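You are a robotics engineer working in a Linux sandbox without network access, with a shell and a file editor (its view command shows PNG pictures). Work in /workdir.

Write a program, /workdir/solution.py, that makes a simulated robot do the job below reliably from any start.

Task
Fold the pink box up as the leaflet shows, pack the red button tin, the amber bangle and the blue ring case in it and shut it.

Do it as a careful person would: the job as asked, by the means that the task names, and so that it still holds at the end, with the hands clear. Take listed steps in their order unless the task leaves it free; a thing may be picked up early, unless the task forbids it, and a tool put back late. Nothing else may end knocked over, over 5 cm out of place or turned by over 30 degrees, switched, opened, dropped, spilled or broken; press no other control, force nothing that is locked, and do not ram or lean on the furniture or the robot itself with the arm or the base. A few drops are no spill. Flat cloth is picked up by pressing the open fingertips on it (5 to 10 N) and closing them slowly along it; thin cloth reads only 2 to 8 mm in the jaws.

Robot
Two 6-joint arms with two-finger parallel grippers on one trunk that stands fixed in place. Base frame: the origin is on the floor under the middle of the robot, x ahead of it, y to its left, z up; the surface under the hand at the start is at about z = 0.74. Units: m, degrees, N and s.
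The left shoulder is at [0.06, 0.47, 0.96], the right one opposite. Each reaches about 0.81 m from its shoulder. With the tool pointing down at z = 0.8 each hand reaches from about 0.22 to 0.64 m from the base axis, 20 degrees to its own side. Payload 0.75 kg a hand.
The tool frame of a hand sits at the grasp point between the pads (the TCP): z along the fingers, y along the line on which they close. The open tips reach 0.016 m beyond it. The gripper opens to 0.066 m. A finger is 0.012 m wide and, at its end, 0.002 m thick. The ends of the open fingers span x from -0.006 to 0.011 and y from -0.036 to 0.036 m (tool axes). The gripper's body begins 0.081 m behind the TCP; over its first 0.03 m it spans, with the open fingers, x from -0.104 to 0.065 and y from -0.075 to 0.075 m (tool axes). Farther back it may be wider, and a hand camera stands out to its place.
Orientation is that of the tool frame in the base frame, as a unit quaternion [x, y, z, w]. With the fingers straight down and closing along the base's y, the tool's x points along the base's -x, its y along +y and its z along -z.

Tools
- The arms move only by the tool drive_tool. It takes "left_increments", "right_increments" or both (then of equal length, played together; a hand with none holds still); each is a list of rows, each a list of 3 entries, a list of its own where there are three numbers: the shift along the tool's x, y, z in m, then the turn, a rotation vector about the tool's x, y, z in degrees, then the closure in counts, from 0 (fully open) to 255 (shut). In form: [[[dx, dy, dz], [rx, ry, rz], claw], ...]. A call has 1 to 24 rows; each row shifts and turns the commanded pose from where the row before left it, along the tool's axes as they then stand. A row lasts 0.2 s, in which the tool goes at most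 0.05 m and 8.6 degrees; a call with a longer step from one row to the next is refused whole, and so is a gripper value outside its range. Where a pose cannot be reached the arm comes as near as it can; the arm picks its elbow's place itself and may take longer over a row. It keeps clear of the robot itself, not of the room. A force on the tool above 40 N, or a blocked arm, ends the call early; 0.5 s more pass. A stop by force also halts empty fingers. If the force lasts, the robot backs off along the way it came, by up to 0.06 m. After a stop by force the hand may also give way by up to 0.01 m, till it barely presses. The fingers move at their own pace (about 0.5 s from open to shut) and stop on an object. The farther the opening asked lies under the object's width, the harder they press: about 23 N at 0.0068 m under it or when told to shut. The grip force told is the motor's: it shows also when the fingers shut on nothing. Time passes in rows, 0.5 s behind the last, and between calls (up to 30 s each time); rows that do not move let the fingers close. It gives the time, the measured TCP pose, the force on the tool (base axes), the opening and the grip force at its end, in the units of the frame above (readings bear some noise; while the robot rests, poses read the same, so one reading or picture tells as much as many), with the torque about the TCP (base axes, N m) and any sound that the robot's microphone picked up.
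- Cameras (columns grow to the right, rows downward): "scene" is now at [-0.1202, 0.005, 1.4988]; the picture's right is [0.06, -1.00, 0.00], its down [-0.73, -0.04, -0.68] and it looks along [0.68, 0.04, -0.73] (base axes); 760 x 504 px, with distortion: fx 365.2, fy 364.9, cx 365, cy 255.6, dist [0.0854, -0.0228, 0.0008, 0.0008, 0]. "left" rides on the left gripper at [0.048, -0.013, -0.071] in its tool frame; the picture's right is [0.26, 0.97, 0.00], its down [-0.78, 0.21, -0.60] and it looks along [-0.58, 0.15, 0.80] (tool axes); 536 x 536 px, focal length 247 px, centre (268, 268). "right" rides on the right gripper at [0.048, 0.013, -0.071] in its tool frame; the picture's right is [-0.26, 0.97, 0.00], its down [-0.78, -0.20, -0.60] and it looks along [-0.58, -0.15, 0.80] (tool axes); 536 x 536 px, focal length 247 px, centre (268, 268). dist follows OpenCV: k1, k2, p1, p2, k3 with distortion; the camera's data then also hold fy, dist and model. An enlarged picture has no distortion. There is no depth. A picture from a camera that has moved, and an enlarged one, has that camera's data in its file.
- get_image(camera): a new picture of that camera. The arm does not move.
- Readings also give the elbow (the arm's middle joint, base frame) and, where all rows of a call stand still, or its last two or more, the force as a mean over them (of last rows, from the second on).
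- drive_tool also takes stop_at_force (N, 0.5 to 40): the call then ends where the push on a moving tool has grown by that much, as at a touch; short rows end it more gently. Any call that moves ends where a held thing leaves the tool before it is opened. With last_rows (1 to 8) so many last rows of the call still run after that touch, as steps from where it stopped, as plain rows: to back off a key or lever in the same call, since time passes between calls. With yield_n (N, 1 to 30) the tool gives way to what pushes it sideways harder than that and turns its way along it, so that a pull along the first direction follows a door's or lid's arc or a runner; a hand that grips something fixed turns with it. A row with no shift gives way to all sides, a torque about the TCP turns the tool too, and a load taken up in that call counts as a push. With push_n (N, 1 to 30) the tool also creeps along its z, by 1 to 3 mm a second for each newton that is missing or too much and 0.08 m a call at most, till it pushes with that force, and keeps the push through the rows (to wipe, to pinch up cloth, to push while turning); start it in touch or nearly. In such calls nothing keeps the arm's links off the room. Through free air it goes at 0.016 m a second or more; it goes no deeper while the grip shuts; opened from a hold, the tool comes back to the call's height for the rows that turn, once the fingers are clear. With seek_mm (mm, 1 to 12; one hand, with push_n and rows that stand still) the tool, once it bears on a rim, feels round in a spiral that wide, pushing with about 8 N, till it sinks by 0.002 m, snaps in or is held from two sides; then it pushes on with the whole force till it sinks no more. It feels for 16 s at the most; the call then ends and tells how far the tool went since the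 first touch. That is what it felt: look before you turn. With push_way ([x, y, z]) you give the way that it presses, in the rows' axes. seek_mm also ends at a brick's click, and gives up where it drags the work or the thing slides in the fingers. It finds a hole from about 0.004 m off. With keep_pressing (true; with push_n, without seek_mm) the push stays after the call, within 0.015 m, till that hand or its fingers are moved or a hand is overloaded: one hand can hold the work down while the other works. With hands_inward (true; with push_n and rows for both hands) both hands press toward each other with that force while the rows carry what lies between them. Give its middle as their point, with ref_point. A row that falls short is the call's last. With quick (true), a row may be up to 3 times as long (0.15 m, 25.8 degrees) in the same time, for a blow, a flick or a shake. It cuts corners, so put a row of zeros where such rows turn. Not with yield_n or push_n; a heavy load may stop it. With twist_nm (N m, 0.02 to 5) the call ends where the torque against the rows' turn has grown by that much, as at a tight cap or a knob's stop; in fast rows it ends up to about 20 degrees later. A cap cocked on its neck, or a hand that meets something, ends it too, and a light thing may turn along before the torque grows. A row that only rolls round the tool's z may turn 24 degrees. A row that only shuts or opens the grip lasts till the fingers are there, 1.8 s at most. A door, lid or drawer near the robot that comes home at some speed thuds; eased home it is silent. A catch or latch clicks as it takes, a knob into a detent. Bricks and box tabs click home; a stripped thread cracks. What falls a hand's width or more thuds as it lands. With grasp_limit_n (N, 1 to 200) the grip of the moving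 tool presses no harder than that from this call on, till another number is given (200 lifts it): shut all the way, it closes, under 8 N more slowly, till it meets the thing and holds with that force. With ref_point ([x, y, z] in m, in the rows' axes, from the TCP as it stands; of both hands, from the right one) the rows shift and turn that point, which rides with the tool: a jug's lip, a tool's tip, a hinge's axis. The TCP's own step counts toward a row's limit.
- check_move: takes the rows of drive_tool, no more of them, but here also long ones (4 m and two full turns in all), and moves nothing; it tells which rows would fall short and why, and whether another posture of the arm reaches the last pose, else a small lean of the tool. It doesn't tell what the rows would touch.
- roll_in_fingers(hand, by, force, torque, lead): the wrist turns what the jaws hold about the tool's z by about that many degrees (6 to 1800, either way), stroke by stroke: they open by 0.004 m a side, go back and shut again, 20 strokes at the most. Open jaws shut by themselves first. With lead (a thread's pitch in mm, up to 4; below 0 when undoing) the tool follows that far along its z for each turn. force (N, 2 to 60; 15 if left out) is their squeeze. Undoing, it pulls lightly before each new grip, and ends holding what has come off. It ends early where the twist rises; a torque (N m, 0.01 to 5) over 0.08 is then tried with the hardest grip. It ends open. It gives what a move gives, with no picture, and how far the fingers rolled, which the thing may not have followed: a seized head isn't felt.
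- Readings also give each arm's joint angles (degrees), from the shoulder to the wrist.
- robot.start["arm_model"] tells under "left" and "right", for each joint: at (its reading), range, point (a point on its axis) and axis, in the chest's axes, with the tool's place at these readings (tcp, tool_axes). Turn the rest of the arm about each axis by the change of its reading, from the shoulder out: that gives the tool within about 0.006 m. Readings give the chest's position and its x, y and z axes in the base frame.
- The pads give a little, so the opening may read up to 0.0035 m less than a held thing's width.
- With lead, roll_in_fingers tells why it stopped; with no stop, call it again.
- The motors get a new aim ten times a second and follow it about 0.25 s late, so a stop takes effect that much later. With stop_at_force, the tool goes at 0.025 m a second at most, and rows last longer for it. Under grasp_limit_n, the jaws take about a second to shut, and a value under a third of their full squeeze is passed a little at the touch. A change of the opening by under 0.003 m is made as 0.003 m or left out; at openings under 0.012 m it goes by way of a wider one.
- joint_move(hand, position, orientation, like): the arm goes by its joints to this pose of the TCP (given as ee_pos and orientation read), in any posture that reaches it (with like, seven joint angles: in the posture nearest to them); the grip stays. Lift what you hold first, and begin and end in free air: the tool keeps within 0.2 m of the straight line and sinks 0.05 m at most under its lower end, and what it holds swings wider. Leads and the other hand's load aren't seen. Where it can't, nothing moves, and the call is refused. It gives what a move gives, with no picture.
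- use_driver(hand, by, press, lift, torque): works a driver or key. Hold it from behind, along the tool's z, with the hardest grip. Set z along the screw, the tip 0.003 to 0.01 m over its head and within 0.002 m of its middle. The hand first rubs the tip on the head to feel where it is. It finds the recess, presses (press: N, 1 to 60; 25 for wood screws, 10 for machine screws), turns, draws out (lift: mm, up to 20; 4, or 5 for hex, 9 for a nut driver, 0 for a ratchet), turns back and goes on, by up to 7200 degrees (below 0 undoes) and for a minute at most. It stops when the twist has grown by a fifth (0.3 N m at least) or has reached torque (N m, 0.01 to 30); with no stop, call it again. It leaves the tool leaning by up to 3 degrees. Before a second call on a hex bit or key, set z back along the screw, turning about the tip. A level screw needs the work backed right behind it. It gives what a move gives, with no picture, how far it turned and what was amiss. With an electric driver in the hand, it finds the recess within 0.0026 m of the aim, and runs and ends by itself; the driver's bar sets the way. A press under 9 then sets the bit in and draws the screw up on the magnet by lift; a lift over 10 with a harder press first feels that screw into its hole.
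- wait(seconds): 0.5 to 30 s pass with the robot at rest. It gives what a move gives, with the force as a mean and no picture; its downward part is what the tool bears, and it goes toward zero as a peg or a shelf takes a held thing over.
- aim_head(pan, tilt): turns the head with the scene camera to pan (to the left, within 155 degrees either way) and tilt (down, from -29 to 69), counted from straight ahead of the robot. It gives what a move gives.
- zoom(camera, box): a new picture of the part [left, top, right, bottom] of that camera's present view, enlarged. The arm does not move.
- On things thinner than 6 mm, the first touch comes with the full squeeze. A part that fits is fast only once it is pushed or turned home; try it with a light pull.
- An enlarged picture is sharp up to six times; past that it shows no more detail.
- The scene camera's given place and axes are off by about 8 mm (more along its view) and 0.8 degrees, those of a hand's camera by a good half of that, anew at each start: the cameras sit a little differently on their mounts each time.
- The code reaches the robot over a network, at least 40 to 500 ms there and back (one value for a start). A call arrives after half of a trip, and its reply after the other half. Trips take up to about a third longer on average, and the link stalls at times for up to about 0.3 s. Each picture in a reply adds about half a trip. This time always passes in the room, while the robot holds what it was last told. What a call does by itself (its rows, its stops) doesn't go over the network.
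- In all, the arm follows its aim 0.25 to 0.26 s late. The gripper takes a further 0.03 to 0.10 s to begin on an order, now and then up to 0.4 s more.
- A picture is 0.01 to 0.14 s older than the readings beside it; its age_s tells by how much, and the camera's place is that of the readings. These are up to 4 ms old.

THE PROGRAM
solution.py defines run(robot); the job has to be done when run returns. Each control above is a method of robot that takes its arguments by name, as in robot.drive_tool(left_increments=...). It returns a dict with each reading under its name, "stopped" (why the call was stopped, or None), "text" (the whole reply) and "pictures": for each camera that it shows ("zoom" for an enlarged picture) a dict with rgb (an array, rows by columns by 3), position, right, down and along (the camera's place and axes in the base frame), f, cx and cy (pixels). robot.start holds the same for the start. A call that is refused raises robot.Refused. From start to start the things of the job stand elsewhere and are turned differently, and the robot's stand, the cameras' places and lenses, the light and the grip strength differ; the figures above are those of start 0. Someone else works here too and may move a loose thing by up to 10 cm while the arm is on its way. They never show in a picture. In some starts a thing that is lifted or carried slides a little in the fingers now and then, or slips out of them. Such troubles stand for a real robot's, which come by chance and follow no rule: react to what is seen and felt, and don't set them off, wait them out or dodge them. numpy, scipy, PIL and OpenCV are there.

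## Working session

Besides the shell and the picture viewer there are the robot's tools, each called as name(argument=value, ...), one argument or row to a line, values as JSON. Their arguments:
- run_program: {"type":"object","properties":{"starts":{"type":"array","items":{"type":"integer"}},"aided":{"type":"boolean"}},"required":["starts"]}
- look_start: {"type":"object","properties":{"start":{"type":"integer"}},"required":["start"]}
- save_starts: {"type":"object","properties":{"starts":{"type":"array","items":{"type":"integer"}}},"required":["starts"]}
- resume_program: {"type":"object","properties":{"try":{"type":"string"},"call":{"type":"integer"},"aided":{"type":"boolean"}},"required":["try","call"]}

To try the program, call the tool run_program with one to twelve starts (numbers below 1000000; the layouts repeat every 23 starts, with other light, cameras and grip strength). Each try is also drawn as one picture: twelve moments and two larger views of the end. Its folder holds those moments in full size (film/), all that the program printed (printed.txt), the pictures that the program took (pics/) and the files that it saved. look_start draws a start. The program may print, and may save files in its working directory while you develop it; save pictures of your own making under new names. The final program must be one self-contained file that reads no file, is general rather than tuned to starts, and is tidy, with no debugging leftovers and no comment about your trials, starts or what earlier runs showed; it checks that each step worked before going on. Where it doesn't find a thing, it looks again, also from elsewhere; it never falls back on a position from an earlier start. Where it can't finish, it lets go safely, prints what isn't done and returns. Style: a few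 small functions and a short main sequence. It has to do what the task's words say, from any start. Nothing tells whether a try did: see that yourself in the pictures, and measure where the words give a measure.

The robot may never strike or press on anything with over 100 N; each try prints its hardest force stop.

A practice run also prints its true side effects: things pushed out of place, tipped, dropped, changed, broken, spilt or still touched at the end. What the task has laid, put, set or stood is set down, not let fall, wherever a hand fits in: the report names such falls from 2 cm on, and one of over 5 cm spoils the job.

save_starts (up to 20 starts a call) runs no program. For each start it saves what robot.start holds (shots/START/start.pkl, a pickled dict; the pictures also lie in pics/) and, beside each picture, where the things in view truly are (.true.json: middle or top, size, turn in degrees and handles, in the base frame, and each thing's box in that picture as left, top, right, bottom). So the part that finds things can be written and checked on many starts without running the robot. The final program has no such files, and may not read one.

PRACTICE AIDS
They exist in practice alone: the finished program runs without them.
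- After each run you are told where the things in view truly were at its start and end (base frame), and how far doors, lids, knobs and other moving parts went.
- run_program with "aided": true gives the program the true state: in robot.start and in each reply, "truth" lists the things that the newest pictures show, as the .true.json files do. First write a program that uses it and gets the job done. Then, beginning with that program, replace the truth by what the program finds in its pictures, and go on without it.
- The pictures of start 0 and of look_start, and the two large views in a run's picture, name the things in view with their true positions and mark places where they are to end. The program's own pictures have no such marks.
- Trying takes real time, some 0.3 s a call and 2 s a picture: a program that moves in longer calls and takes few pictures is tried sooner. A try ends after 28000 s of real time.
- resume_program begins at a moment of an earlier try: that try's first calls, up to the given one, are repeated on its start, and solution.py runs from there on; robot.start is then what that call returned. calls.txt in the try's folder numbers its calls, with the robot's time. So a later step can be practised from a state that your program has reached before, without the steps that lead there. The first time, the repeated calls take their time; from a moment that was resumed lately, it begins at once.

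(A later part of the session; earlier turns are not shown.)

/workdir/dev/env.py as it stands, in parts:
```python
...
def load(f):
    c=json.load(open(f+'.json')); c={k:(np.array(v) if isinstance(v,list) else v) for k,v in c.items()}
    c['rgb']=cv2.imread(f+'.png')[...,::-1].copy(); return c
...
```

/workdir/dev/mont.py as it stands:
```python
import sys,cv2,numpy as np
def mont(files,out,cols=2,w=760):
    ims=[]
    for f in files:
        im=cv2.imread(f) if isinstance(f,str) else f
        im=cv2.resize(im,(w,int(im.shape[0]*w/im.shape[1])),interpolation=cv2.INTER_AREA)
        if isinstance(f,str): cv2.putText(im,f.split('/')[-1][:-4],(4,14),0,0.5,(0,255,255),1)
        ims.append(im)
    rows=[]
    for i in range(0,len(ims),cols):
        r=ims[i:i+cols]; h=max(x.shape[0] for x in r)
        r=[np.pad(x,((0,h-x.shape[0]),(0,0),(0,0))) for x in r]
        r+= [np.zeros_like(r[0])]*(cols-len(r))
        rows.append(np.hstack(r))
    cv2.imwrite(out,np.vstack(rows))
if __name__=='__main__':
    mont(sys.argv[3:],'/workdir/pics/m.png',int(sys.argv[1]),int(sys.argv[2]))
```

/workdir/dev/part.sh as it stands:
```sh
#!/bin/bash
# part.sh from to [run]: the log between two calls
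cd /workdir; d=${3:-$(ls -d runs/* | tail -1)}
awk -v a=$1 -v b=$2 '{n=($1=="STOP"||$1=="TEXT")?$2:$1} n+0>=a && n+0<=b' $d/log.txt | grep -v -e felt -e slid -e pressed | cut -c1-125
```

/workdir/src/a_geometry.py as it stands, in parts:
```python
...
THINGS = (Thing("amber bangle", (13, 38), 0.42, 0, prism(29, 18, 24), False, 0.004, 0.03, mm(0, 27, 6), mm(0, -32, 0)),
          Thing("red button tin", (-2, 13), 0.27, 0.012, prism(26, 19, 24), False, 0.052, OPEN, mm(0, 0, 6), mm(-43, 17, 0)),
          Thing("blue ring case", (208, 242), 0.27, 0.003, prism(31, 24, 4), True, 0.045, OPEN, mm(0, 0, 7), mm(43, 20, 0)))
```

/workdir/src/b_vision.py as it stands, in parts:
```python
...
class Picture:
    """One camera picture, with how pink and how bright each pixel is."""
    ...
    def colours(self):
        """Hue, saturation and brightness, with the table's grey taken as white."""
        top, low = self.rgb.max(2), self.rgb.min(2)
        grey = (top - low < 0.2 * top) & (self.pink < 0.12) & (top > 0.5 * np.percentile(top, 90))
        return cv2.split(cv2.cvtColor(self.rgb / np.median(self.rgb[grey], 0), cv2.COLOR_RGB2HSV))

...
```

```bash
cd /workdir; dev/part.sh 22 58 runs/093_start8 | cut -c1-110; dev/part.sh 690 713 runs/093_start8; dev/part.sh 690 868 runs/093_start9 | grep -v 'measured.* at' | cut -c1-115; ls runs/093_start8/pics | grep left | tr '\n' ' '
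```

```text
23 spotted amber bangle [488  83   7   0] err[-4.  1.] 12 tilt0  box[-1 -4  1]-1 
25 over amber bangle [490  82 -10   0] err[-2.  0.] -5 tilt0  box[-1 -4  1]-1 
28 picked  l [ 81.5 341.3  -0.3] F[ 1. -0.  0.] op0/19  box[-1 -4  1]-1 
28 TROUBLE the amber bangle is not in the fingers  box[-1 -4  1]-1 
33 spotted amber bangle [435   4   4   0] err[-2.  1.] 8 tilt0  box[-1 -4  1]-1 
35 over amber bangle [436   4  -2   0] err[-1.  1.] 2 tilt0  box[-1 -4  1]-1 
38 picked  l [ 21.9 259.2  -0.5] F[ 1. -0.  2.] op4/17  box[-1 -4  1]-1 
40 set     l [-72.4 434.3   6.8] F[-0. -1.  2.] op4/17  box[-1 -4  1]-1 
44 spotted amber bangle [357 192  59   0] err[-4. -1.] -24 tilt0  box[-1 -4  1]-1 
45 spotted red button tin [470 165  32   0] err[-5.  0.] -45 tilt0  box[-1 -4  1]-1 
46 spotted blue ring case [336  43  32  -1] err[3. 1.] 6 tilt0  box[-1 -4  1]-1 
48 over blue ring case [333  43  28  -3] err[-0.  1.] 2 tilt0  box[-1 -4  1]-1 
52 picked  l [-80.9 259.6   4.3] F[-1.  1.  3.] op44/16  box[-1 -4  1]-1 
54 set     l [108.3 591.4   7.8] F[-0.  0.  0.] op44/16  box[-1 -4  1]-1 
58 spotted blue ring case [552 350  33  -1] err[-9.  1.] 2 tilt0  box[-1 -4  1]-1 
693 measured 406 0.96 0.000  at[352  31   0]  box[ 1 -2  1]-1 
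694 measured 395 0.96 0.000  at[352  31   0]  box[ 1 -2  1]-1 
695 spotted amber bangle [358 192  28   0] err[-3. -1.] 35 tilt0  box[ 1 -2  1]-1 
697 over amber bangle none  box[ 1 -2  1]-1 
697 TROUBLE the amber bangle has moved  box[ 1 -2  1]-1 
702 measured 396 0.96 0.000  at[352  31   0]  box[ 1 -2  1]-1 
703 spotted amber bangle [358 192  58   0] err[-3. -1.] -25 tilt0  box[ 1 -2  1]-1 
705 over amber bangle none  box[ 1 -2  1]-1 
705 TROUBLE the amber bangle has moved  box[ 1 -2  1]-1 
710 measured 399 0.96 0.000  at[352  31   0]  box[ 1 -2  1]-1 
711 spotted amber bangle [358 192  -2   0] err[-3. -1.] 5 tilt0  box[ 1 -2  1]-1 
713 over amber bangle none  box[ 1 -2  1]-1 
713 TROUBLE the amber bangle has moved  box[ 1 -2  1]-1 
694 spotted amber bangle [400 192   4   0] err[ 1. -4.] -44 tilt0  box[-1  3  1]-0 
696 over amber bangle [400 193  64   0] err[ 1. -3.] 16 tilt0  box[-1  3  1]-0 
699 picked  l [ 49.7 192.1   5.1] F[-1.  1.  4.] op3/24  box[-1  3  1]-0 
701 set     l [-1.8 -5.6  7. ] F[-0. -0.  1.] op3/24  box[-1  3  1]-0 
706 spotted amber bangle [352  -4   1   0] err[ 4. -3.] 44 tilt0  box[-1  3  1]-0 
708 spotted red button tin [590  20  -2   0] err[-1. -3.] 29 tilt0  box[-1  3  1]-0 
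712 over red button tin [592  20  -1  -1] err[ 1. -3.] 30 tilt0  box[-1  3  1]-0 
718 picked  l [264.2  -1.   31. ] F[ 4.  2. 17.] op0/14 top=93 inner=86 box[17  2 54]1 38
718 TROUBLE the red button tin is not in the fingers  box[17  2 54]1 38
726 spotted red button tin [590  20  -2   0] err[-1. -3.] 29 tilt0  box[0 3 1]-0 
730 over red button tin [592  20  -5  -1] err[ 1. -3.] 26 tilt0  box[0 3 1]-0 
736 picked  l [248.3  -3.8  37.3] F[ 1.  1. 24.] op0/16 top=95 box[10  0 33]-0 22
736 TROUBLE the red button tin is not in the fingers  box[10  0 33]-0 22
743 spotted red button tin [590  20  -2   0] err[-1. -3.] 29 tilt0  box[1 2 1]-0 
747 over red button tin [592  19  25  -1] err[ 1. -4.] -34 tilt0  box[1 2 1]-0 
753 picked  l [222.7  -2.3  42.1] F[-9.  6. 28.] op0/19  box[ 25 -13   1]-1 
753 TROUBLE the red button tin is not in the fingers  box[ 25 -13   1]-1 
761 spotted red button tin [590  20  -2   0] err[-1. -3.] 29 tilt0  box[0 2 1]-0 
765 over red button tin [592  20  -1  -1] err[ 1. -3.] 30 tilt0  box[0 2 1]-0 
771 picked  l [195.6  17.   40. ] F[-8.  5. 30.] op0/12  box[ 21 -16   1]-1 
771 TROUBLE the red button tin is not in the fingers  box[ 21 -16   1]-1 
779 spotted red button tin [590  20  -2   0] err[-1. -3.] 29 tilt0  box[0 2 1]-0 
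783 over red button tin [592  19  -4  -1] err[ 1. -4.] 27 tilt0  box[0 2 1]-0 
789 picked  l [166.1  48.4   5.6] F[-3.  3.  1.] op50/17  box[-4  2  1]1 
   STOP 793 stopped in row 6 (left hand): the force on the tool passed its limit at 40 N (the readings are from aft
793 TROUBLE an arm met something  box[-4  2  1]1 
805 spotted red button tin [574 342  33   0] err[ 0. -6.] -33 tilt0  box[1 2 1]-0 
807 spotted blue ring case [585 265 -28   0] err[-1. -6.] -2 tilt0  box[1 2 1]-0 
809 over blue ring case [588 268 -25  -1] err[ 2. -3.] 1 tilt0  box[1 2 1]-0 
813 picked  l [131.7 288.4   5.2] F[ 0. -1.  5.] op44/16  box[1 2 1]-0 
   TEXT 815 left hand out of reach, approached as far as the arm can: row 4 (row 4: joint 2 at its end (1 is at the
815 set     l [33.8 25.4 28.4] F[ 4. -4. -1.] op44/16  box[1 2 1]-0 
   TEXT 818 left hand out of reach, approached as far as the arm can: row 1 (row 1: the arm is stretched; short by 
822 spotted blue ring case [461  21  73  -1] err[ 7. -4.] -8 tilt0  box[1 2 1]-0 
824 spotted amber bangle [474 -40  25   0] err[ 3. -4.] -13 tilt0  box[1 2 1]-0 
826 over amber bangle [471 -40  28  -1] err[ 0. -4.] -10 tilt0  box[1 2 1]-0 
829 picked  l [ 33.6 -38.7   6.3] F[0. 0. 4.] op5/21  box[2 2 1]-0 
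831 set     l [ 17.9 185.3  31.1] F[-8.  3. 26.] op5/21  box[ 19 149   1]20 
842 spotted amber bangle [494 208  -1   0] err[19.  0.] 44 tilt34  box[1 4 1]-0 
844 over amber bangle [478 200  36  -2] err[ 3. -8.] -9 tilt34  box[1 4 1]-0 
846 over amber bangle none  box[1 4 1]-0 
846 TROUBLE the amber bangle has moved  box[1 4 1]-0 
856 spotted amber bangle [495 208  14   0] err[20.  0.] -31 tilt34  box[1 4 1]-0 
858 over amber bangle none  box[1 4 1]-0 
858 TROUBLE the amber bangle has moved  box[1 4 1]-0 
868 spotted amber bangle [493 208 -46   0] err[18. -0.] -1 tilt34  box[1 4 1]-0 
000_left.json 000_left.png 021_left.json 021_left.png 024_left.json 024_left.png 026_left.json 026_left.png 031_left.json 031_left.png 044_left.json 044_left.png 062_left.json 062_left.png 099_left.json 099_left.png 101_left.json 101_left.png 104_left.json 104_left.png 760_left.json 760_left.png 768_left.json 768_left.png 776_left.json 776_left.png 785_left.json 785_left.png 793_left.json 793_left.png 803_left.json 803_left.png 817_left.json 817_left.png 819_left.json 819_left.png 836_left.json 836_left.png 845_left.json 845_left.png 853_left.json 853_left.png 
```

```bash
cd /workdir; ls runs/093_start9/pics | grep left.png | tr '\n' ' '; python3 dev/mont.py 4 460 runs/093_start8/pics/{044,760}_left.png runs/093_start8/pics/759_zoom.png runs/093_start8/film/$(ls runs/093_start8/film | tail -1) $(ls runs/093_start9/pics/*left.png | sed -n '11,13p') $(ls runs/093_start9/pics/*zoom.png | tail -1); ls runs/093_start9/film
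```

```text
000_left.png 022_left.png 024_left.png 027_left.png 032_left.png 097_left.png 099_left.png 101_left.png 759_left.png 776_left.png 794_left.png 812_left.png 830_left.png 849_left.png 875_left.png 892_left.png 907_left.png 909_left.png 911_left.png 913_left.png 921_left.png 923_left.png 925_left.png 933_left.png 935_left.png 00_0s.png
01_45s.png
02_92s.png
03_158s.png
04_255s.png
05_407s.png
06_674s.png
07_835s.png
08_1029s.png
09_1268s.png
10_1565s.png
11_1890s.png[ WARN:0@0.070] global loadsave.cpp:275 findDecoder imread_('runs/093_start8/pics/759_zoom.png'): can't open/read file: check file path/integrity
Traceback (most recent call last):
  File "/workdir/dev/mont.py", line 17, in <module>
    mont(sys.argv[3:],'/workdir/pics/m.png',int(sys.argv[1]),int(sys.argv[2]))
    ~~~~^^^^^^^^^^^^^^^^^^^^^^^^^^^^^^^^^^^^^^^^^^^^^^^^^^^^^^^^^^^^^^^^^^^^^^
  File "/workdir/dev/mont.py", line 6, in mont
    im=cv2.resize(im,(w,int(im.shape[0]*w/im.shape[1])),interpolation=cv2.INTER_AREA)
                            ^^^^^^^^
AttributeError: 'NoneType' object has no attribute 'shape'
```

View /workdir/pics/m.png

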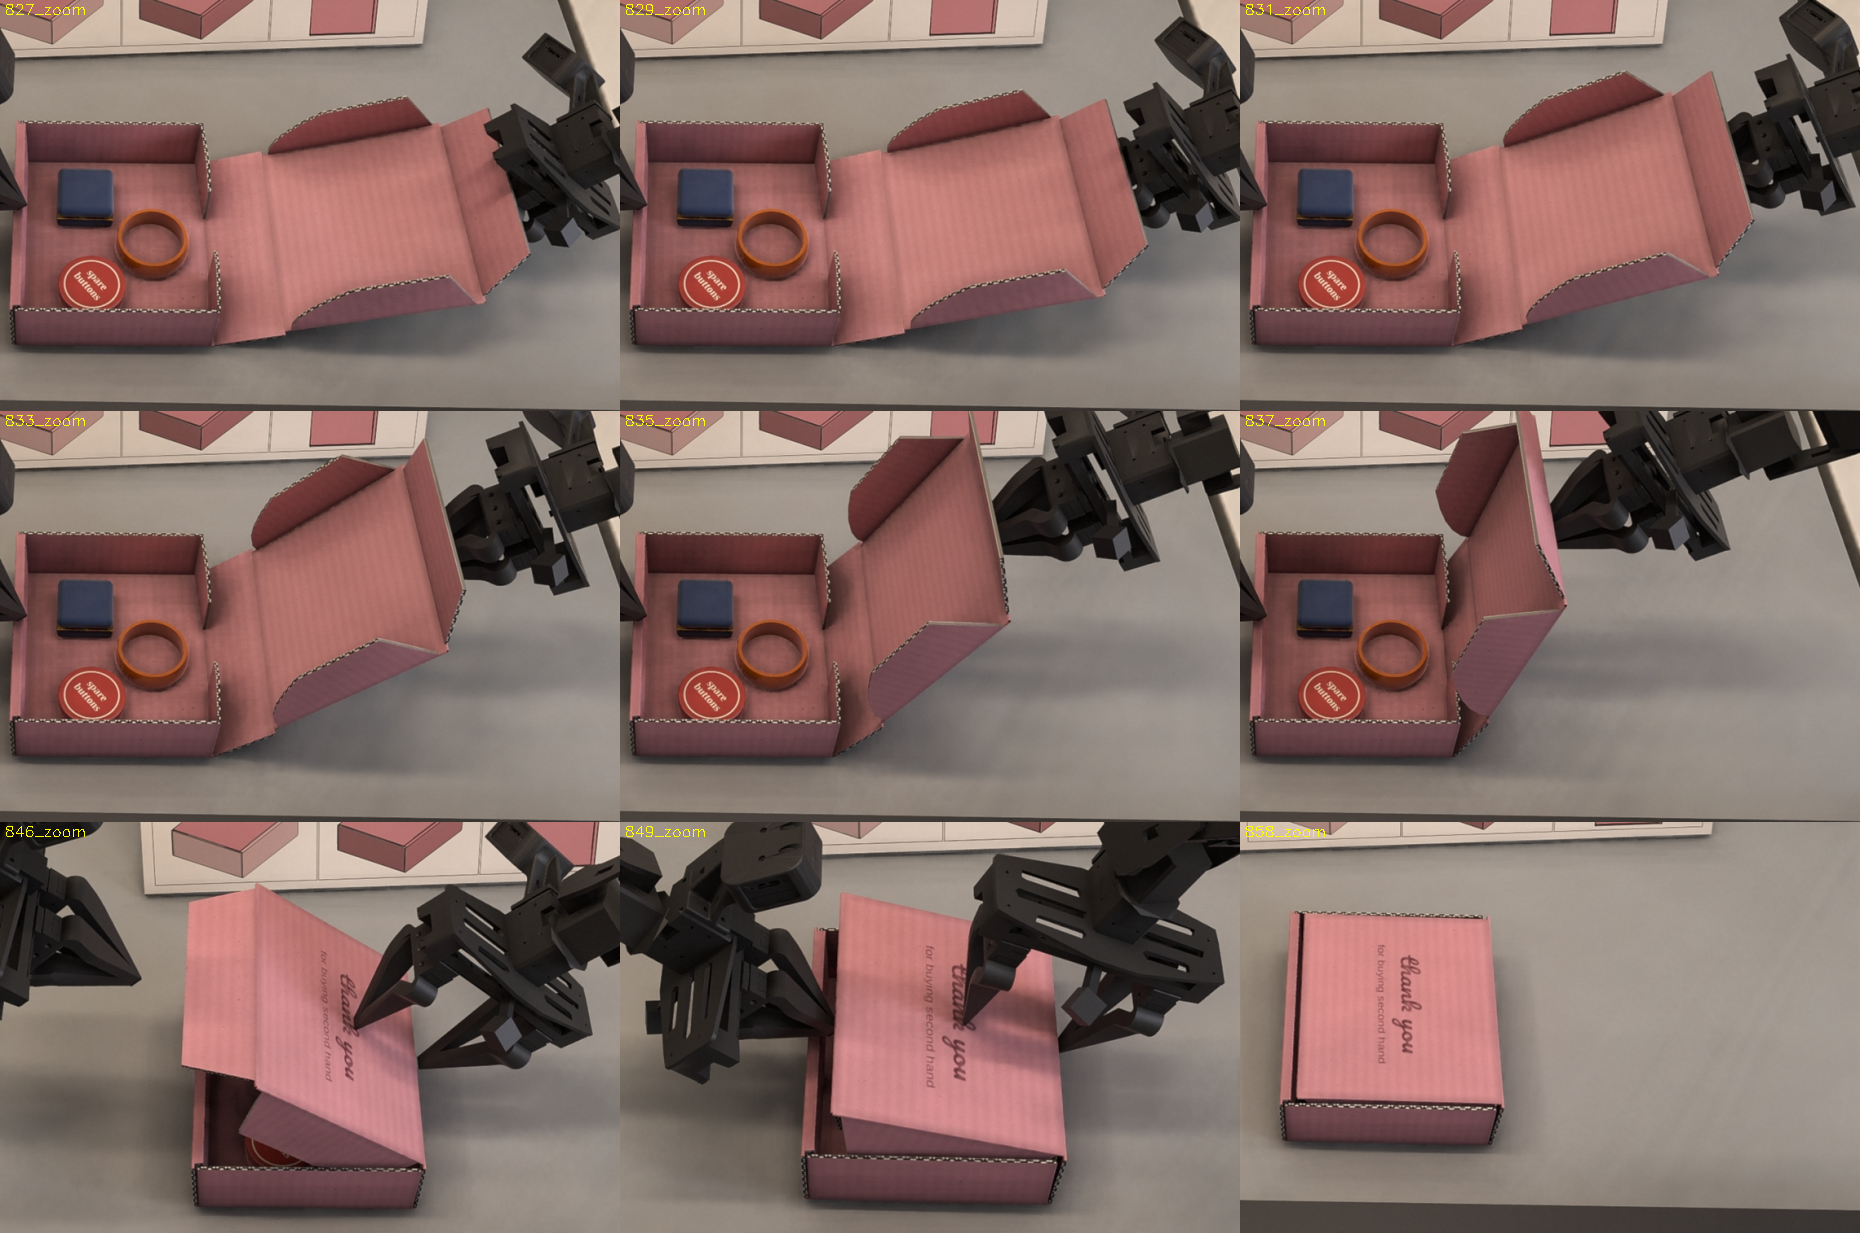

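```bash
cd /workdir; rm pics/m.png; python3 dev/mont.py 4 440 runs/093_start8/pics/{044,760}_left.png runs/093_start8/pics/758_zoom.png runs/093_start8/film/$(ls runs/093_start8/film | tail -1) runs/093_start9/pics/{776,875}_left.png runs/093_start9/film/{00_0s,11_1890s}.png
```

```text
(no output)
```

View /workdir/pics/m.png

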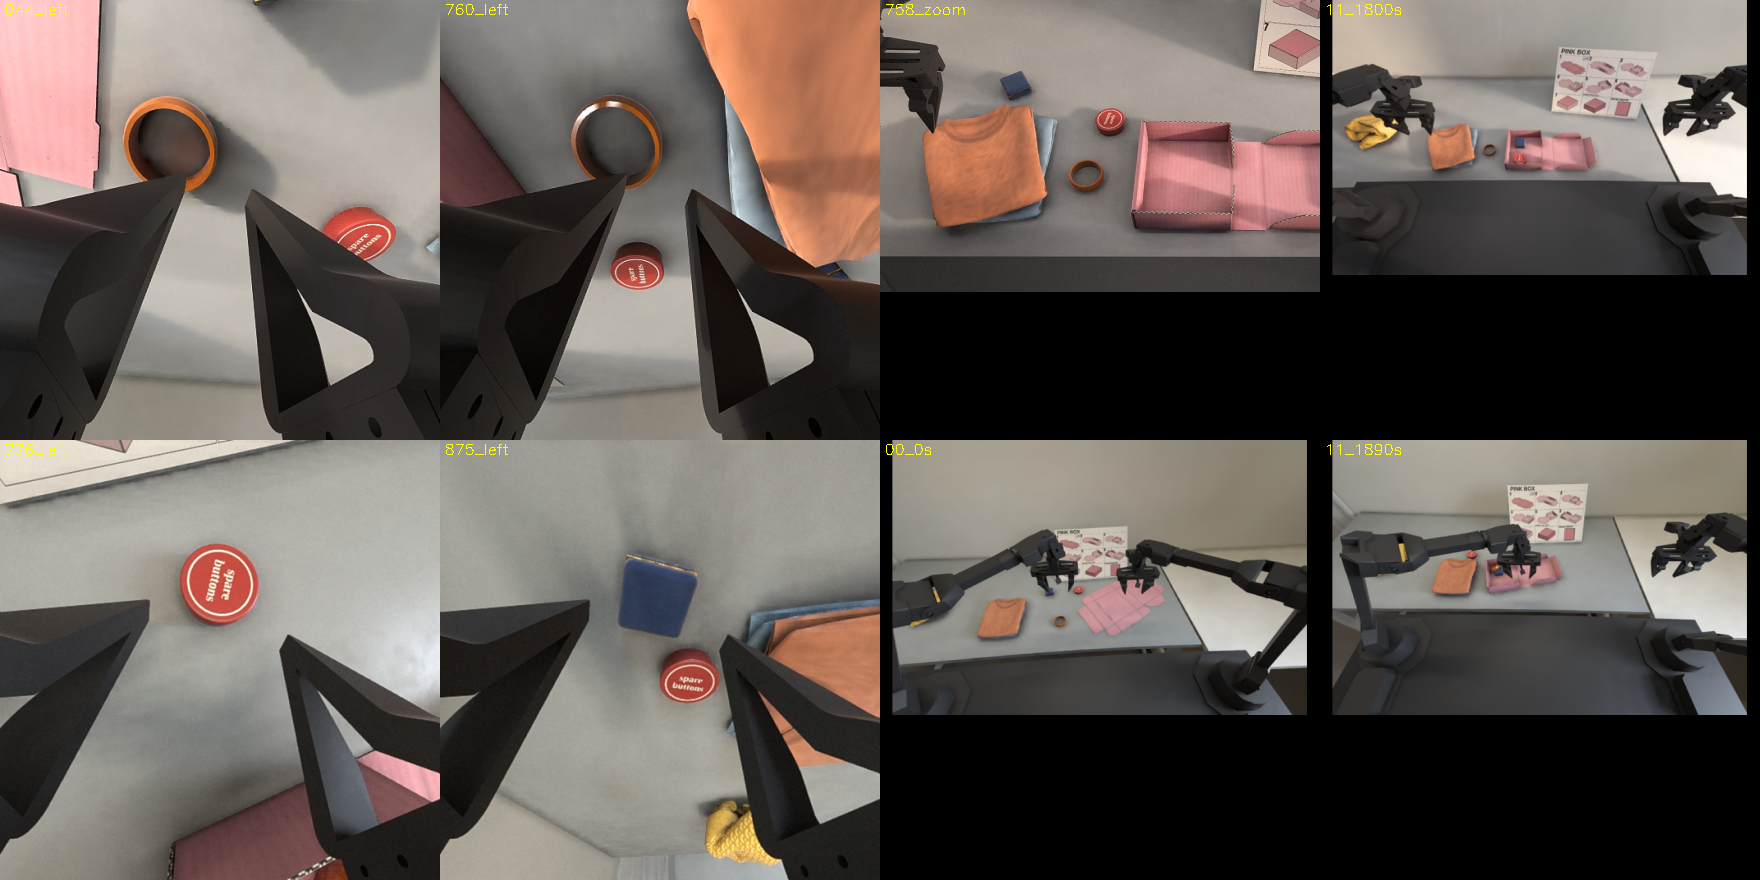

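```bash
cd /workdir; cat dev/env.py | head -30; ls runs/093_start8/pics | grep -e zoom.png | head -24 | tr '\n' ' '
```

```text
import os,json,sys,glob;os.chdir('/tmp')
for f in sorted(glob.glob('/workdir/src/[a-y]_*.py'))+['/workdir/dev/debug.py']: exec(compile(open(f).read(),f,'exec'))
os.chdir('/workdir'); sys.path.insert(0,'/workdir/dev')
from mont import mont
def load(f):
    c=json.load(open(f+'.json')); c={k:(np.array(v) if isinstance(v,list) else v) for k,v in c.items()}
    c['rgb']=cv2.imread(f+'.png')[...,::-1].copy(); return c
def body(op=OPEN):
    def box(x0,x1,y0,y1,b0,b1):
        g=np.stack(np.meshgrid(np.linspace(x0,x1,int((x1-x0)/6)+2),np.linspace(y0,y1,int((y1-y0)/6)+2),np.linspace(b0,b1,int((b1-b0)/6)+2)),-1).reshape(-1,3); g[:,2]=16-g[:,2]; return g/1000
    P={'rail':box(-35,35,-77,77,90,140),'cube':box(30,66,-20,20,68,100),'d405':box(-118,-35,-25,25,120,180),'wrist':box(-35,35,-35,35,140,250)}
    P['fing']=np.vstack([finger(s,op,l)[4:] for s in(1,-1) for l in np.arange(0.001,0.075,0.004)])
    return P
def gap(A,B,oa=0,ob=0):
    from scipy.spatial import cKDTree
    a,b=body(oa),body(ob); r=min((cKDTree(put(A,p)).query(put(B,q))[0].min(),k,l) for k,p in a.items() for l,q in b.items()); return round(r[0]*1000),r[1],r[2]
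def cardgap(A,ang,op=0,skip=()):
    from scipy.spatial import cKDTree
    out={}
    for k,T in panel_poses(ang).items():
        if k in skip: continue
        o=PANELS[k][3]; c=o.mean(0); t=cKDTree(put(T,np.vstack([c+(RIMS[k][0]-c)*f for f in np.linspace(0.05,1,12)])))
        for l,q in body(op).items():
            d=t.query(put(A,q))[0].min()*1000
            if d<8: out[short(k)+':'+l]=round(d)
    return out
008_zoom.png 009_zoom.png 029_zoom.png 042_zoom.png 057_zoom.png 058_zoom.png 059_zoom.png 075_zoom.png 076_zoom.png 077_zoom.png 088_zoom.png 106_zoom.png 129_zoom.png 155_zoom.png 156_zoom.png 165_zoom.png 195_zoom.png 196_zoom.png 205_zoom.png 225_zoom.png 226_zoom.png 235_zoom.png 260_zoom.png 261_zoom.png 
```

```bash
cd /workdir; cat > dev/t14.py <<'E'
exec(open('/workdir/dev/env.py').read())
d='runs/093_start8/pics/'
p=Picture(load(d+'760_left')); h,c,l=p.colours(); t=THINGS[0]
m=((h-t.hues[0])%360<t.hues[1]-t.hues[0])&(c>t.colour)&(l>0.22)
b=(slice(95,255),slice(130,290))
g=lambda a:cv2.cvtColor(np.clip(a*255,0,255).astype(np.uint8),cv2.COLOR_GRAY2BGR)
mont([p.data['rgb'][b][...,::-1].copy(),g(m[b]*1.),g(c[b]),g(l[b]/1.6),d+'029_zoom.png',d+'057_zoom.png',d+'075_zoom.png',d+'758_zoom.png'],'pics/m.png',4,400)
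E
python3 dev/t14.py
```

```text
(no output)
```

View /workdir/pics/m.png

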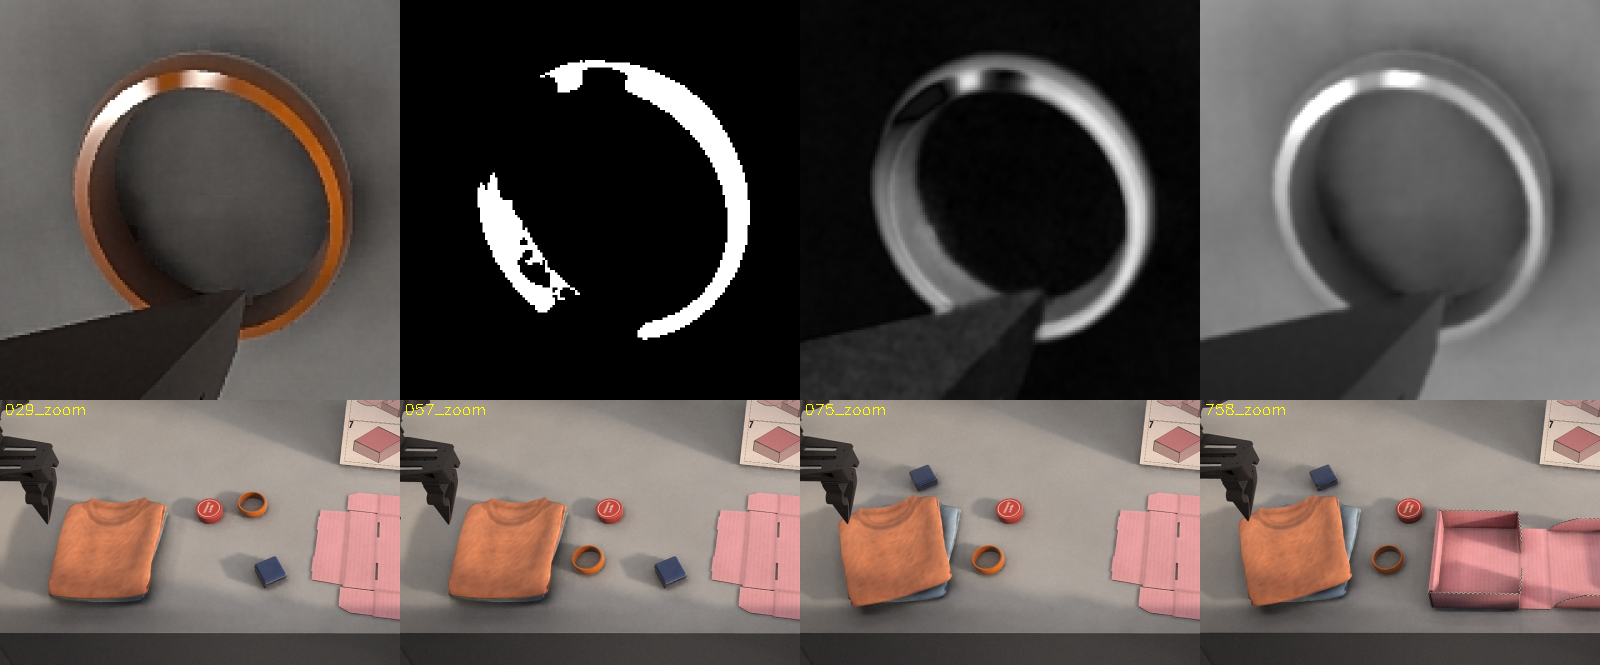

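```bash
cd /workdir; dev/part.sh 449 837 runs/093_start7 | grep -e '<nW' -e '<fW' -e '<flap' -e 'lid ' -e TROUBLE | cut -c1-120 | head -32; echo; dev/part.sh 364 492 runs/093_start10 | cut -c1-130
```

```text
460 measured 381 0.96 0.000 <nW 1/0> at[397  -9   0]  box[-6 -5  1]-1 
484 measured 388 0.96 0.000 <nW 9/8> at[397 -10   1]  box[-6 -5  1]-1 
510 measured 430 0.97 0.000 <nW 34/33> at[398  -8   2] nW=33 box[-6 -6  1]-1 
526 measured 501 0.97 0.000 <nW 84/82> at[398  -8   2] nW=82 box[-6 -6  1]-1 
537 measured 386 0.96 0.000 <fW 0/0> at[352  -6   0]  box[-7 -5  1]-1 
561 measured 361 0.95 0.000 <fW 5/5> at[348  -5  -2]  box[-6 -5  1]-1 
588 measured 350 0.94 0.000 <fW 34/33> at[345  -3  -4] fW=33 box[-7 -5  1]-0 
611 measured 311 0.90 0.000 <fW 93/93> at[339  -1  -7] fW=93 box[-6 -4  1]-1 
622 measured 377 0.96 0.000 <flap 0/0> at[352 -10   0]  box[-6 -4  1]-1 
646 measured 369 0.96 0.000 <flap 31/28> at[349  -7   1] flap=28 box[-6 -5  1]-1 
666 measured 431 0.96 0.000 <flap 51/49> at[349  -7   1] flap=49 box[-6 -4  1]-1 
734 measured 464 0.91 0.000 <lid 0/-0> <back -0/0> <flap 51/49> at[350  37   1]  box[-6 -4  1]-1 
760 lid     r [   2.8 -113.5  145.5] F[-2. -2.  0.] op0/25 lid=8.8 flap=46 box[-5 -6  1]-0 
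761 lid     r [  4.8 -69.  105.8] F[-1. -2.  2.] op66/0 nBE=90 back=90 fBE=90 box[-5 -6  1]-0 
762 lid     r [  6.4 -57.2 104.2] F[-1. -3.  2.] op66/0 lid=21 box[-5 -6  1]-0 
763 lid     r [  7.1 -44.6  98.9] F[-2. -3.  2.] op66/0 lid=34 box[-5 -6  1]-0 
764 lid     r [  8.5 -39.9  96.2] F[ -6. -11.   9.] op66/0 nBE=96 lid=38 fBE=95 box[-4 -5  1]1 
765 lid     r [ 14.6 -37.3  96. ] F[-10. -20.  18.] op66/0 nBE=109 fBE=109 box[ 0 -3  1]3 
765 TROUBLE the lid jams  box[ 0 -3  1]3 
774 measured 415 0.90 0.000 <lid 15/17> <back 45/65> <flap 56/46> at[365  -8   3] nBE=88 back=65 nW=79 lid=17 fBE=88 box
792 lid     r [   2.8 -112.7  145.1] F[-2. -1. -0.] op0/23 lid=20 top=88 inner=91 box[-6 -5  1]-1 
793 lid     r [  4.2 -68.3 105.8] F[-2. -1.  1.] op66/0 back=83 lid=23 box[-6 -5  1]-1 
794 lid     r [  4.8 -54.6 104.3] F[-2. -2.  0.] op66/0 back=89 box[-6 -5  1]-1 
795 lid     r [  5.3 -42.5 100.2] F[-2. -3.  1.] op66/0 lid=34 box[-6 -5  1]-1 
796 lid     r [  6.7 -38.3  97.3] F[ -6. -13.  12.] op66/0 nBE=94 lid=38 fBE=94 box[-5 -4  1]0 
796 TROUBLE the lid jams  box[-5 -4  1]0 
805 measured 403 0.90 0.000 <lid 16/18> <back 45/66> <flap 52/46> at[366 -21   1] nBE=88 back=66 lid=18 fBE=88 box[-6 -5
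824 lid     r [   4.1 -112.7  145.6] F[-2. -1.  0.] op0/26 lid=20 box[-6 -5  1]-1 
825 lid     r [  5.5 -68.2 106.4] F[-2. -1.  1.] op65/0 back=82 lid=24 box[-6 -5  1]-1 
826 lid     r [  5.2 -53.9 104.7] F[-3. -2.  1.] op65/0 back=89 box[-6 -5  1]-1 
827 lid     r [  5.7 -43.   99.8] F[-2. -2.  1.] op65/0 lid=34 box[-6 -5  1]-1 
828 lid     r [  7.7 -38.3  97.2] F[ -8. -13.  10.] op65/0 nBE=94 lid=38 fBE=94 box[-4 -5  1]0 

364 measured 327 0.96 0.024 <fBE 86/85> <fFE 92/85> <far 86/86> at[ 335 -151   -1] fFE=85 far=86 box[-4 -1  2]-0 
365 measured 324 0.96 0.024 <front 0/-1> at[ 334 -151   -1]  box[-3 -1  2]-0 
371 tipped  r [88.  -0.9 54.3] F[-0.  1. -2.] op2/15 far=83 box[-2 -4 15]0 7
374 fork    l [ 55.4 174.2   2.6] F[-2.  2.  1.] op41/0  box[ 0 -2 17]0 7
376 fork    l [ 57.5 146.6  58.7] F[ 0.  1. -3.] op41/1 inner=7.7 top=8.6 front=31 far=89 box[-3 -6  1]0 
378 fork    l [ 56.6 168.2  13.9] F[2. 0. 1.] op41/0 front=15 box[-3 -6  1]0 
379 fork    l [ 56.  213.9  60.3] F[ 1. -3. -2.] op41/0  box[-3 -6  1]0 
385 measured 322 0.95 0.012 <front 17/15> at[ 321 -118    0] far=86 box[-3 -1  1]-0 
386 measured 320 0.95 0.013 <front 17/15> <top -1/1> at[ 321 -118    0]  box[-3 -1  1]-0 
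388 hold    r [  0.7 -50.4  -0.3] F[-6. -6. 21.] op0/23  box[-3 -1  1]-0 
393 fork    l [ 1.9 82.8 88.1] F[-4.  8.  0.] op41/0 inner=5.5 top=6.4 front=81 fFE=88 box[-2 -1  1]-0 
395 fork    l [ 0.8 96.4 54.9] F[ 2. -2. -2.] op44/0 front=50 box[-2  0  1]-0 
396 fork    l [  3.  108.9  26. ] F[ 2. -3.  3.] op40/1 inner=7.6 top=8.5 front=36 box[-2  0  1]-0 
397 fork    l [  2.8 118.5   1.3] F[-0.  2. 12.] op35/2 inner=16 top=44 box[-2  0  1]-0 
398 fork    l [  2.5 121.    1.5] F[-1.  4. 13.] op20/2 top=57 box[-2  0  1]-0 
399 fork    l [  2.5 121.    1.7] F[-4. 11. 17.] op12/0 top=83 box[-2  0  1]-0 
401 fork    l [  2.7 120.9   1.5] F[1. 1. 6.] op49/0 inner=4.8 top=48 box[-2  0  1]-0 
402 fork    l [ -1.3  99.5 100. ] F[ 1. -1. -1.] op66/0 front=11 box[-2  0  1]-0 
407 measured 327 0.95 0.017 <front 11/11> <top 53/48> at[ 323 -117    0]  box[-4 -1  1]-0 
408 measured 329 0.95 0.018 <front 12/11> <top 48/48> <inner 6/5> at[ 323 -117    0]  box[-4 -1  1]-0 
410 hold    r [ -0.4 -49.8  -0. ] F[-6. -5. 20.] op0/23  box[-3 -1  1]-0 
413 fork    l [ 3.7 96.1 63.6] F[-2.  4.  1.] op42/0 top=60 front=55 box[-3  0  1]-0 
414 fork    l [ 3.9 76.3 66.3] F[-2.  4.  2.] op42/0 top=62 front=71 nFE=96 box[-3  0  1]-0 
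415 fork    l [ 3.9 60.8 66.4] F[-1.  4.  2.] op42/0 front=83 nFE=110 near=48 box[-3  0  1]-0 
416 fork    l [ 4.  78.5 34.4] F[-1.  5.  2.] op42/0 front=91 nFE=122 near=51 fFE=97 box[-3  0  1]-0 
417 fork    l [ 4.1 78.4 31.5] F[-2.  5.  5.] op42/1 top=72 nFE=137 near=56 fFE=111 box[-3  0  1]-0 
418 fork    l [ 5.1 78.9 33. ] F[-5. 13. 14.] op42/0 inner=10 nFE=142 near=58 fFE=117 box[-3  0  1]-0 
419 fork    l [ 6.  78.6 36.5] F[-6. 15. 20.] op41/0 inner=12 nFE=145 box[-2 -1  1]-0 
420 fork    l [ 6.4 75.5 41.6] F[-7. 18. 23.] op35/0 nFE=146 box[-2 -1  1]-0 
421 fork    l [ 6.2 73.1 47.1] F[-6. 15. 25.] op31/13 inner=16 nFE=149 box[-2 -1  1]-0 
422 fork    l [ 6.  73.  51.4] F[-5. 11. 26.] op29/17 top=75 nFE=151 box[-2 -1  1]-0 
423 fork    l [ 7.2 72.7 52.3] F[-3.  6. 22.] op13/28 inner=5.0 top=85 box[-2 -2  1]-0 
   STOP 425 stopped in row 4 (left hand): the force on the tool passed its limit at 45 N (the readings are from after the 
425 TROUBLE an arm met something fFE=111 box[-1 -2  1]-0 
438 measured 375 0.93 0.000 <front 52/52> <top 34/52> <inner 27/6> at[ 325 -118    0] top=52 front=52 nFE=91 near=58 fFE=88 f
440 hold    r [ -0.6 -49.6  -0. ] F[-3. -0. 21.] op0/23  box[-3 -2  1]-0 
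445 fork    l [ 2.2 96.1 64.1] F[-2.  2.  2.] op42/0 front=58 box[-3 -1  1]-0 
446 fork    l [ 2.2 76.9 66.7] F[-2.  4.  0.] op41/0 top=54 front=73 box[-3 -1  1]-0 
447 fork    l [ 2.1 61.2 65.9] F[-1.  3.  3.] op41/0 front=86 nFE=108 box[-3 -1  1]-0 
448 fork    l [ 2.8 79.1 35. ] F[-2.  5.  3.] op41/0 top=60 front=91 nFE=121 near=61 fFE=95 box[-3 -1  1]-0 
449 fork    l [ 3.4 76.8 32.7] F[-3.  5.  7.] op42/1 top=68 front=94 nFE=137 near=67 fFE=116 far=82 box[-3 -1  1]-0 
450 fork    l [ 4.3 78.5 35.5] F[-6. 15. 17.] op41/0 inner=8.9 nFE=139 box[-2 -2  1]-0 
451 fork    l [ 5.1 79.3 38.9] F[-9. 20. 23.] op41/0 nFE=141 box[-2 -2  1]-0 
452 fork    l [ 5.5 75.3 44.4] F[-8. 19. 25.] op35/0 nFE=143 box[-1 -3  1]-0 
453 fork    l [ 5.5 70.2 50.5] F[-7. 16. 26.] op28/5  box[-1 -3  1]-0 
454 fork    l [ 4.9 62.2 55.1] F[-0. -0. 28.] op18/7 inner=5.3 top=76 nFE=147 near=73 box[-1 -3  1]-0 
455 fork    l [ 5.5 60.2 55.2] F[ 2. -4. 18.] op0/21 top=80 box[-1 -3  1]-0 
456 fork    l [ 5.6 60.3 55.1] F[-2.  4. 27.] op0/21  box[-1 -3  1]-0 
457 fork    l [ 5.5 60.8 54.9] F[-1.  0. 31.] op0/20 inner=-3.0 top=84 box[-1 -3  1]-0 
458 fork    l [ 5.5 61.  54.6] F[-2.  4. 36.] op0/20 inner=-6.0 top=87 box[-1 -3  1]-0 
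466 measured 334 0.94 0.000 <front 53/54> <top 34/52> <inner 25/2> at[ 328 -120    0] top=52 front=54 nFE=91 near=62 fFE=88 f
468 hold    r [ -1.6 -49.1  -0.1] F[-4. -4. 18.] op0/21  box[-4 -1  1]-0 
471 fork    l [ 2.1 94.6 64.2] F[-2.  3.  3.] op42/0 front=60 box[-3 -1  1]-0 
472 fork    l [ 1.7 76.7 67.6] F[-2.  3.  2.] op42/0 front=75 box[-3 -1  1]-0 
473 fork    l [ 2.2 60.8 67.3] F[-2.  4.  2.] op42/0 front=87 nFE=106 fFE=93 box[-3 -1  1]-0 
474 fork    l [ 2.9 79.  34.6] F[-2.  4.  2.] op42/0 top=58 front=94 nFE=122 near=64 fFE=115 box[-3 -1  1]-0 
475 fork    l [ 3.  76.4 32.7] F[-2.  4.  6.] op42/0 top=64 front=98 nFE=136 near=70 fFE=128 far=79 box[-3 -1  1]-0 
476 fork    l [ 2.7 75.9 33.1] F[-1.  3.  9.] op43/2 inner=4.5 front=100 nFE=146 near=75 fFE=142 box[-3 -1  1]-0 
477 fork    l [ 3.5 74.4 36.7] F[-5. 11. 18.] op40/1 inner=7.8 nFE=152 near=79 fFE=148 box[-3 -1  1]-0 
478 fork    l [ 3.8 72.2 41.5] F[-6. 13. 21.] op36/0  box[-3 -1  1]-0 
479 fork    l [ 3.5 66.  48.9] F[-4.  7. 22.] op27/3  box[-3 -1  1]-0 
480 fork    l [ 3.3 59.8 53.8] F[-2.  2. 23.] op15/0 inner=5.3 top=68 box[-3 -1  1]-0 
481 fork    l [ 3.1 57.6 55.6] F[ 3. -7. 17.] op0/22 top=78 front=95 nFE=144 near=76 fFE=137 box[-3 -1  1]-0 
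482 fork    l [ 3.1 57.6 55.3] F[-1.  2. 26.] op0/22 inner=-3.2 top=80 box[-3 -1  1]-0 
483 fork    l [ 3.  59.8 55.2] F[-2.  2. 29.] op0/22 top=84 front=93 fFE=136 box[-3 -1  1]-0 
484 fork    l [ 3.1 59.7 54.9] F[ 0.  1. 34.] op0/23 inner=-6.6 top=87 box[-3 -1  1]-0 
492 measured 315 0.94 0.000 <front 58/58> <top 27/52> <inner 33/2> at[ 329 -119    1] top=52 front=58 nFE=91 near=62 fFE=89 f
```

```bash
cd /workdir; for d in runs/087* runs/093*; do echo "## $d"; grep -e '<near' -e '<far' $d/log.txt | sed 's/measured [0-9]* [0-9.]* [0-9.]* //; s/ at\[.*//' | tr '\n' ' ' | sed 's/<far /f/g; s/<near /n/g; s/>//g; s/<//g; s/BE /B/g; s/FE /F/g' | sed 's/\b[0-9]\{2,3\} \([nf]\)/|\1/g'; echo; done | cut -c1-330; for d in runs/087* runs/093*; do grep -m1 -A3 'fork.* 9[3-9]\.[0-9] *6[2-5]\.' $d/log.txt | tail -3 | sed 's/.*op//; s/ box.*//' | tr '\n' '|'; echo; done
```

```text
## runs/087_start1
|f-0/0 |f14/14 |f38/38 |f83/83 |f87/88 |n37/0 |n1/0 |n20/19 |n37/35 |n82/81 |n86/84 |nB-12/-8 nF-10/-8 n87/84 |nB84/|nF88/|n86/84 |fB-6/-|fF-8/-|f86/87 |fB86/|fF86/|f88/88 
## runs/087_start2
|f-0/0 |f10/10 |f45/34 |f82/82 |f86/86 |n52/0 |n0/0 |n25/24 |n41/40 |n76/75 |n82/80 |n86/85 |nB-10/-9 nF-10/-9 n89/85 |nB84/|nF88/|n88/86 |fB-2/-6 fF-3/-6 f84/85 |fB85/|fF88/|f86/86 
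## runs/087_start3
|f-0/0 |f8/8 |f35/32 |f86/87 |n33/0 |n1/-0 |n6/6 |n28/26 |n52/50 |n80/78 |n90/88 |nB-12/-|nF-13/-|n90/88 |nB86/|nF86/|n90/89 |fB-7/-9 fF-6/-9 f85/86 |fB86/|fF86/|f87/88 
## runs/087_start4
|f-0/0 |f8/8 |f34/33 |f85/85 |n35/0 |n1/0 |n26/25 |n45/44 |n82/80 |n82/81 |n90/87 |nB-9/-|nF-9/-|n90/87 |nB84/|nF88/|n90/88 |fB2/-0 fF-0/-0 f83/84 |fB86/|fF92/|f85/86 
## runs/093_start0
|f-0/0 |f11/11 |f36/35 |f83/83 |f85/85 |n0/0 |n25/24 |n40/39 |n82/80 |n90/88 |nB-11/-|nF-11/-|n90/88 |nB84/|nF88/|n92/89 |fB2/-1 fF-0/-1 f84/85 |fB86/|fF92/|f86/86 
## runs/093_start10
|f-0/0 |f12/12 |f33/36 |f81/81 |f86/86 |n0/0 |n25/23 |n43/42 |n82/81 |n86/85 |nB-10/-9 nF-11/-9 n86/85 |nB84/|nF88/|n88/86 |fB-2/-6 fF-4/-6 f85/85 |fB-0/|fF76/-6 f70/85 |fB33/|fF-5/-6 f85/85 |fB86/|fF92/|f86/86 
## runs/093_start11
|f0/0 |f26/26 |f51/51 |f85/85 |n0/0 |n25/24 |n41/40 |n82/80 |n84/83 |nB4/-0 nF3/-0 n84/83 |nB86/|nF88/|n86/83 |fB2/-0 fF2/-0 f84/85 |fB85/|fF92/|f86/86 
## runs/093_start5
|f-0/0 |f6/6 |f27/30 |f44/44 |f112/76 |n-0/-0 |n-0/-0 |n31/30 |n0/30 |n70/68 |n70/68 |n84/82 |n84/82 |n86/85 |n86/85 |nB-14/-|nF-12/-|n88/85 |nB-10/-|nF-11/-|n86/85 |nB84/|nF88/|n88/86 |nB86/|nF88/|n88/86 |fB2/-1 fF3/-1 f67/67 |fB86/|fF90/|f76/77 
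## runs/093_start6
|f-0/0 |f-0/0 |f12/12 |f34/35 |f82/83 |f88/88 |n0/0 |n25/24 |n39/38 |n82/80 |n84/82 |n84/82 |n84/82 |n84/82 |n86/85 |nB-9/-9 nF-10/-9 n89/85 |nB82/|nF88/|n88/86 |fB-9/-|fF-10/-|f86/87 |fB86/|fF86/|f88/88 
## runs/093_start7
|f-0/0 |f13/13 |f34/35 |f80/81 |f86/87 |n1/0 |n19/18 |n36/35 |n78/76 |n84/83 |nB-8/-|nF-9/-|n84/83 |nB86/|nF86/|n86/83 |fB-2/-5 fF-1/-5 f85/86 |fB86/|fF88/|f87/88 
## runs/093_start8
|f-0/0 |f-0/0 |f2/2 |f28/28 |f54/41 |f85/86 |n0/0 |n26/25 |n44/43 |n78/77 |n84/83 |nB0/-0 nF3/-0 n84/83 |nB84/|nF86/|n86/83 |fB-1/-7 fF-3/-7 f85/85 |fB85/|fF86/|f86/86 
## runs/093_start9
|f0/0 |f26/27 |f57/57 |f87/87 |n0/0 |n31/30 |n49/48 |n82/81 |n84/82 |n90/88 |nB-10/-|nF-10/-|n90/88 |nB84/|nF88/|n90/89 |fB-10/-|fF-11/-|f85/86 |fB84/|fF88/|f87/88 
=62 front=68|42/0 front=80|42/0 fFE=90 front=88 nFE=95|
=62 front=68|42/0 front=81|42/0 nFE=93 front=88 fFE=92|
42/0 front=68|42/0 front=80|42/0 front=88 nFE=90|
=63 front=68|42/0 front=80|42/0 front=87 fFE=92|
42/0 front=68|42/0 front=80|42/0 front=88 fFE=93|
=62 front=71 nFE=96|42/0 front=83 nFE=110 near=48|42/0 front=91 nFE=122 near=51 fFE=97|
42/0 front=70|42/0 front=82 nFE=90|42/0 front=89 nFE=99 fFE=95|
42/0 front=67|42/0 front=78 fFE=93|=64 nFE=94 front=87 fFE=106|
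=61|42/0 front=80|42/0 front=88 fFE=90 nFE=93|
42/0 front=68|42/0 front=80|42/0 nFE=98 front=89 fFE=92|
42/0 front=70|42/0 front=82|42/0 front=88 fFE=93 nFE=97|
=63|42/0 front=80|42/0 nFE=91 front=88 fFE=91|
```

```bash
cd /workdir; grep -e '<far 112' -e '<near 0/30' runs/093_start5/log.txt | cut -c1-120;  grep -e 'fFE 76' -e 'fBE 33' runs/093_start10/log.txt | cut -c1-140; a=$(grep -e '<far 112' runs/093_start5/log.txt | cut -d' ' -f1); b=$(grep -e '<near 0/30' runs/093_start5/log.txt | cut -d' ' -f1); c=$(grep -e 'fFE 76' runs/093_start10/log.txt | cut -d' ' -f1); python3 dev/mont.py 3 620 runs/093_start5/fit_{$a,$b}.jpg runs/093_start10/fit_{$c,408,438}.jpg runs/093_start0/$(ls runs/093_start0 | grep 'fit_4[01].*jpg' | head -1)
```

```text
144 measured 145 0.91 0.039 <far 112/76> at[ 355 -152   -2] far=76 box[-40   0   1]1 
199 measured 74 0.97 0.041 <near 0/30> at[ 427 -151   -8]  box[-30   3   1]7 
322 measured 60 0.48 0.325 <fBE -0/32> <fFE 76/-6> <far 70/85> at[ 311 -142    0]  box[153 -19   1]-64 
324 measured 314 0.87 0.023 <fBE 33/32> <fFE -5/-6> <far 85/85> at[ 467 -158  -64]  box[-3 -3  1]-0 
```

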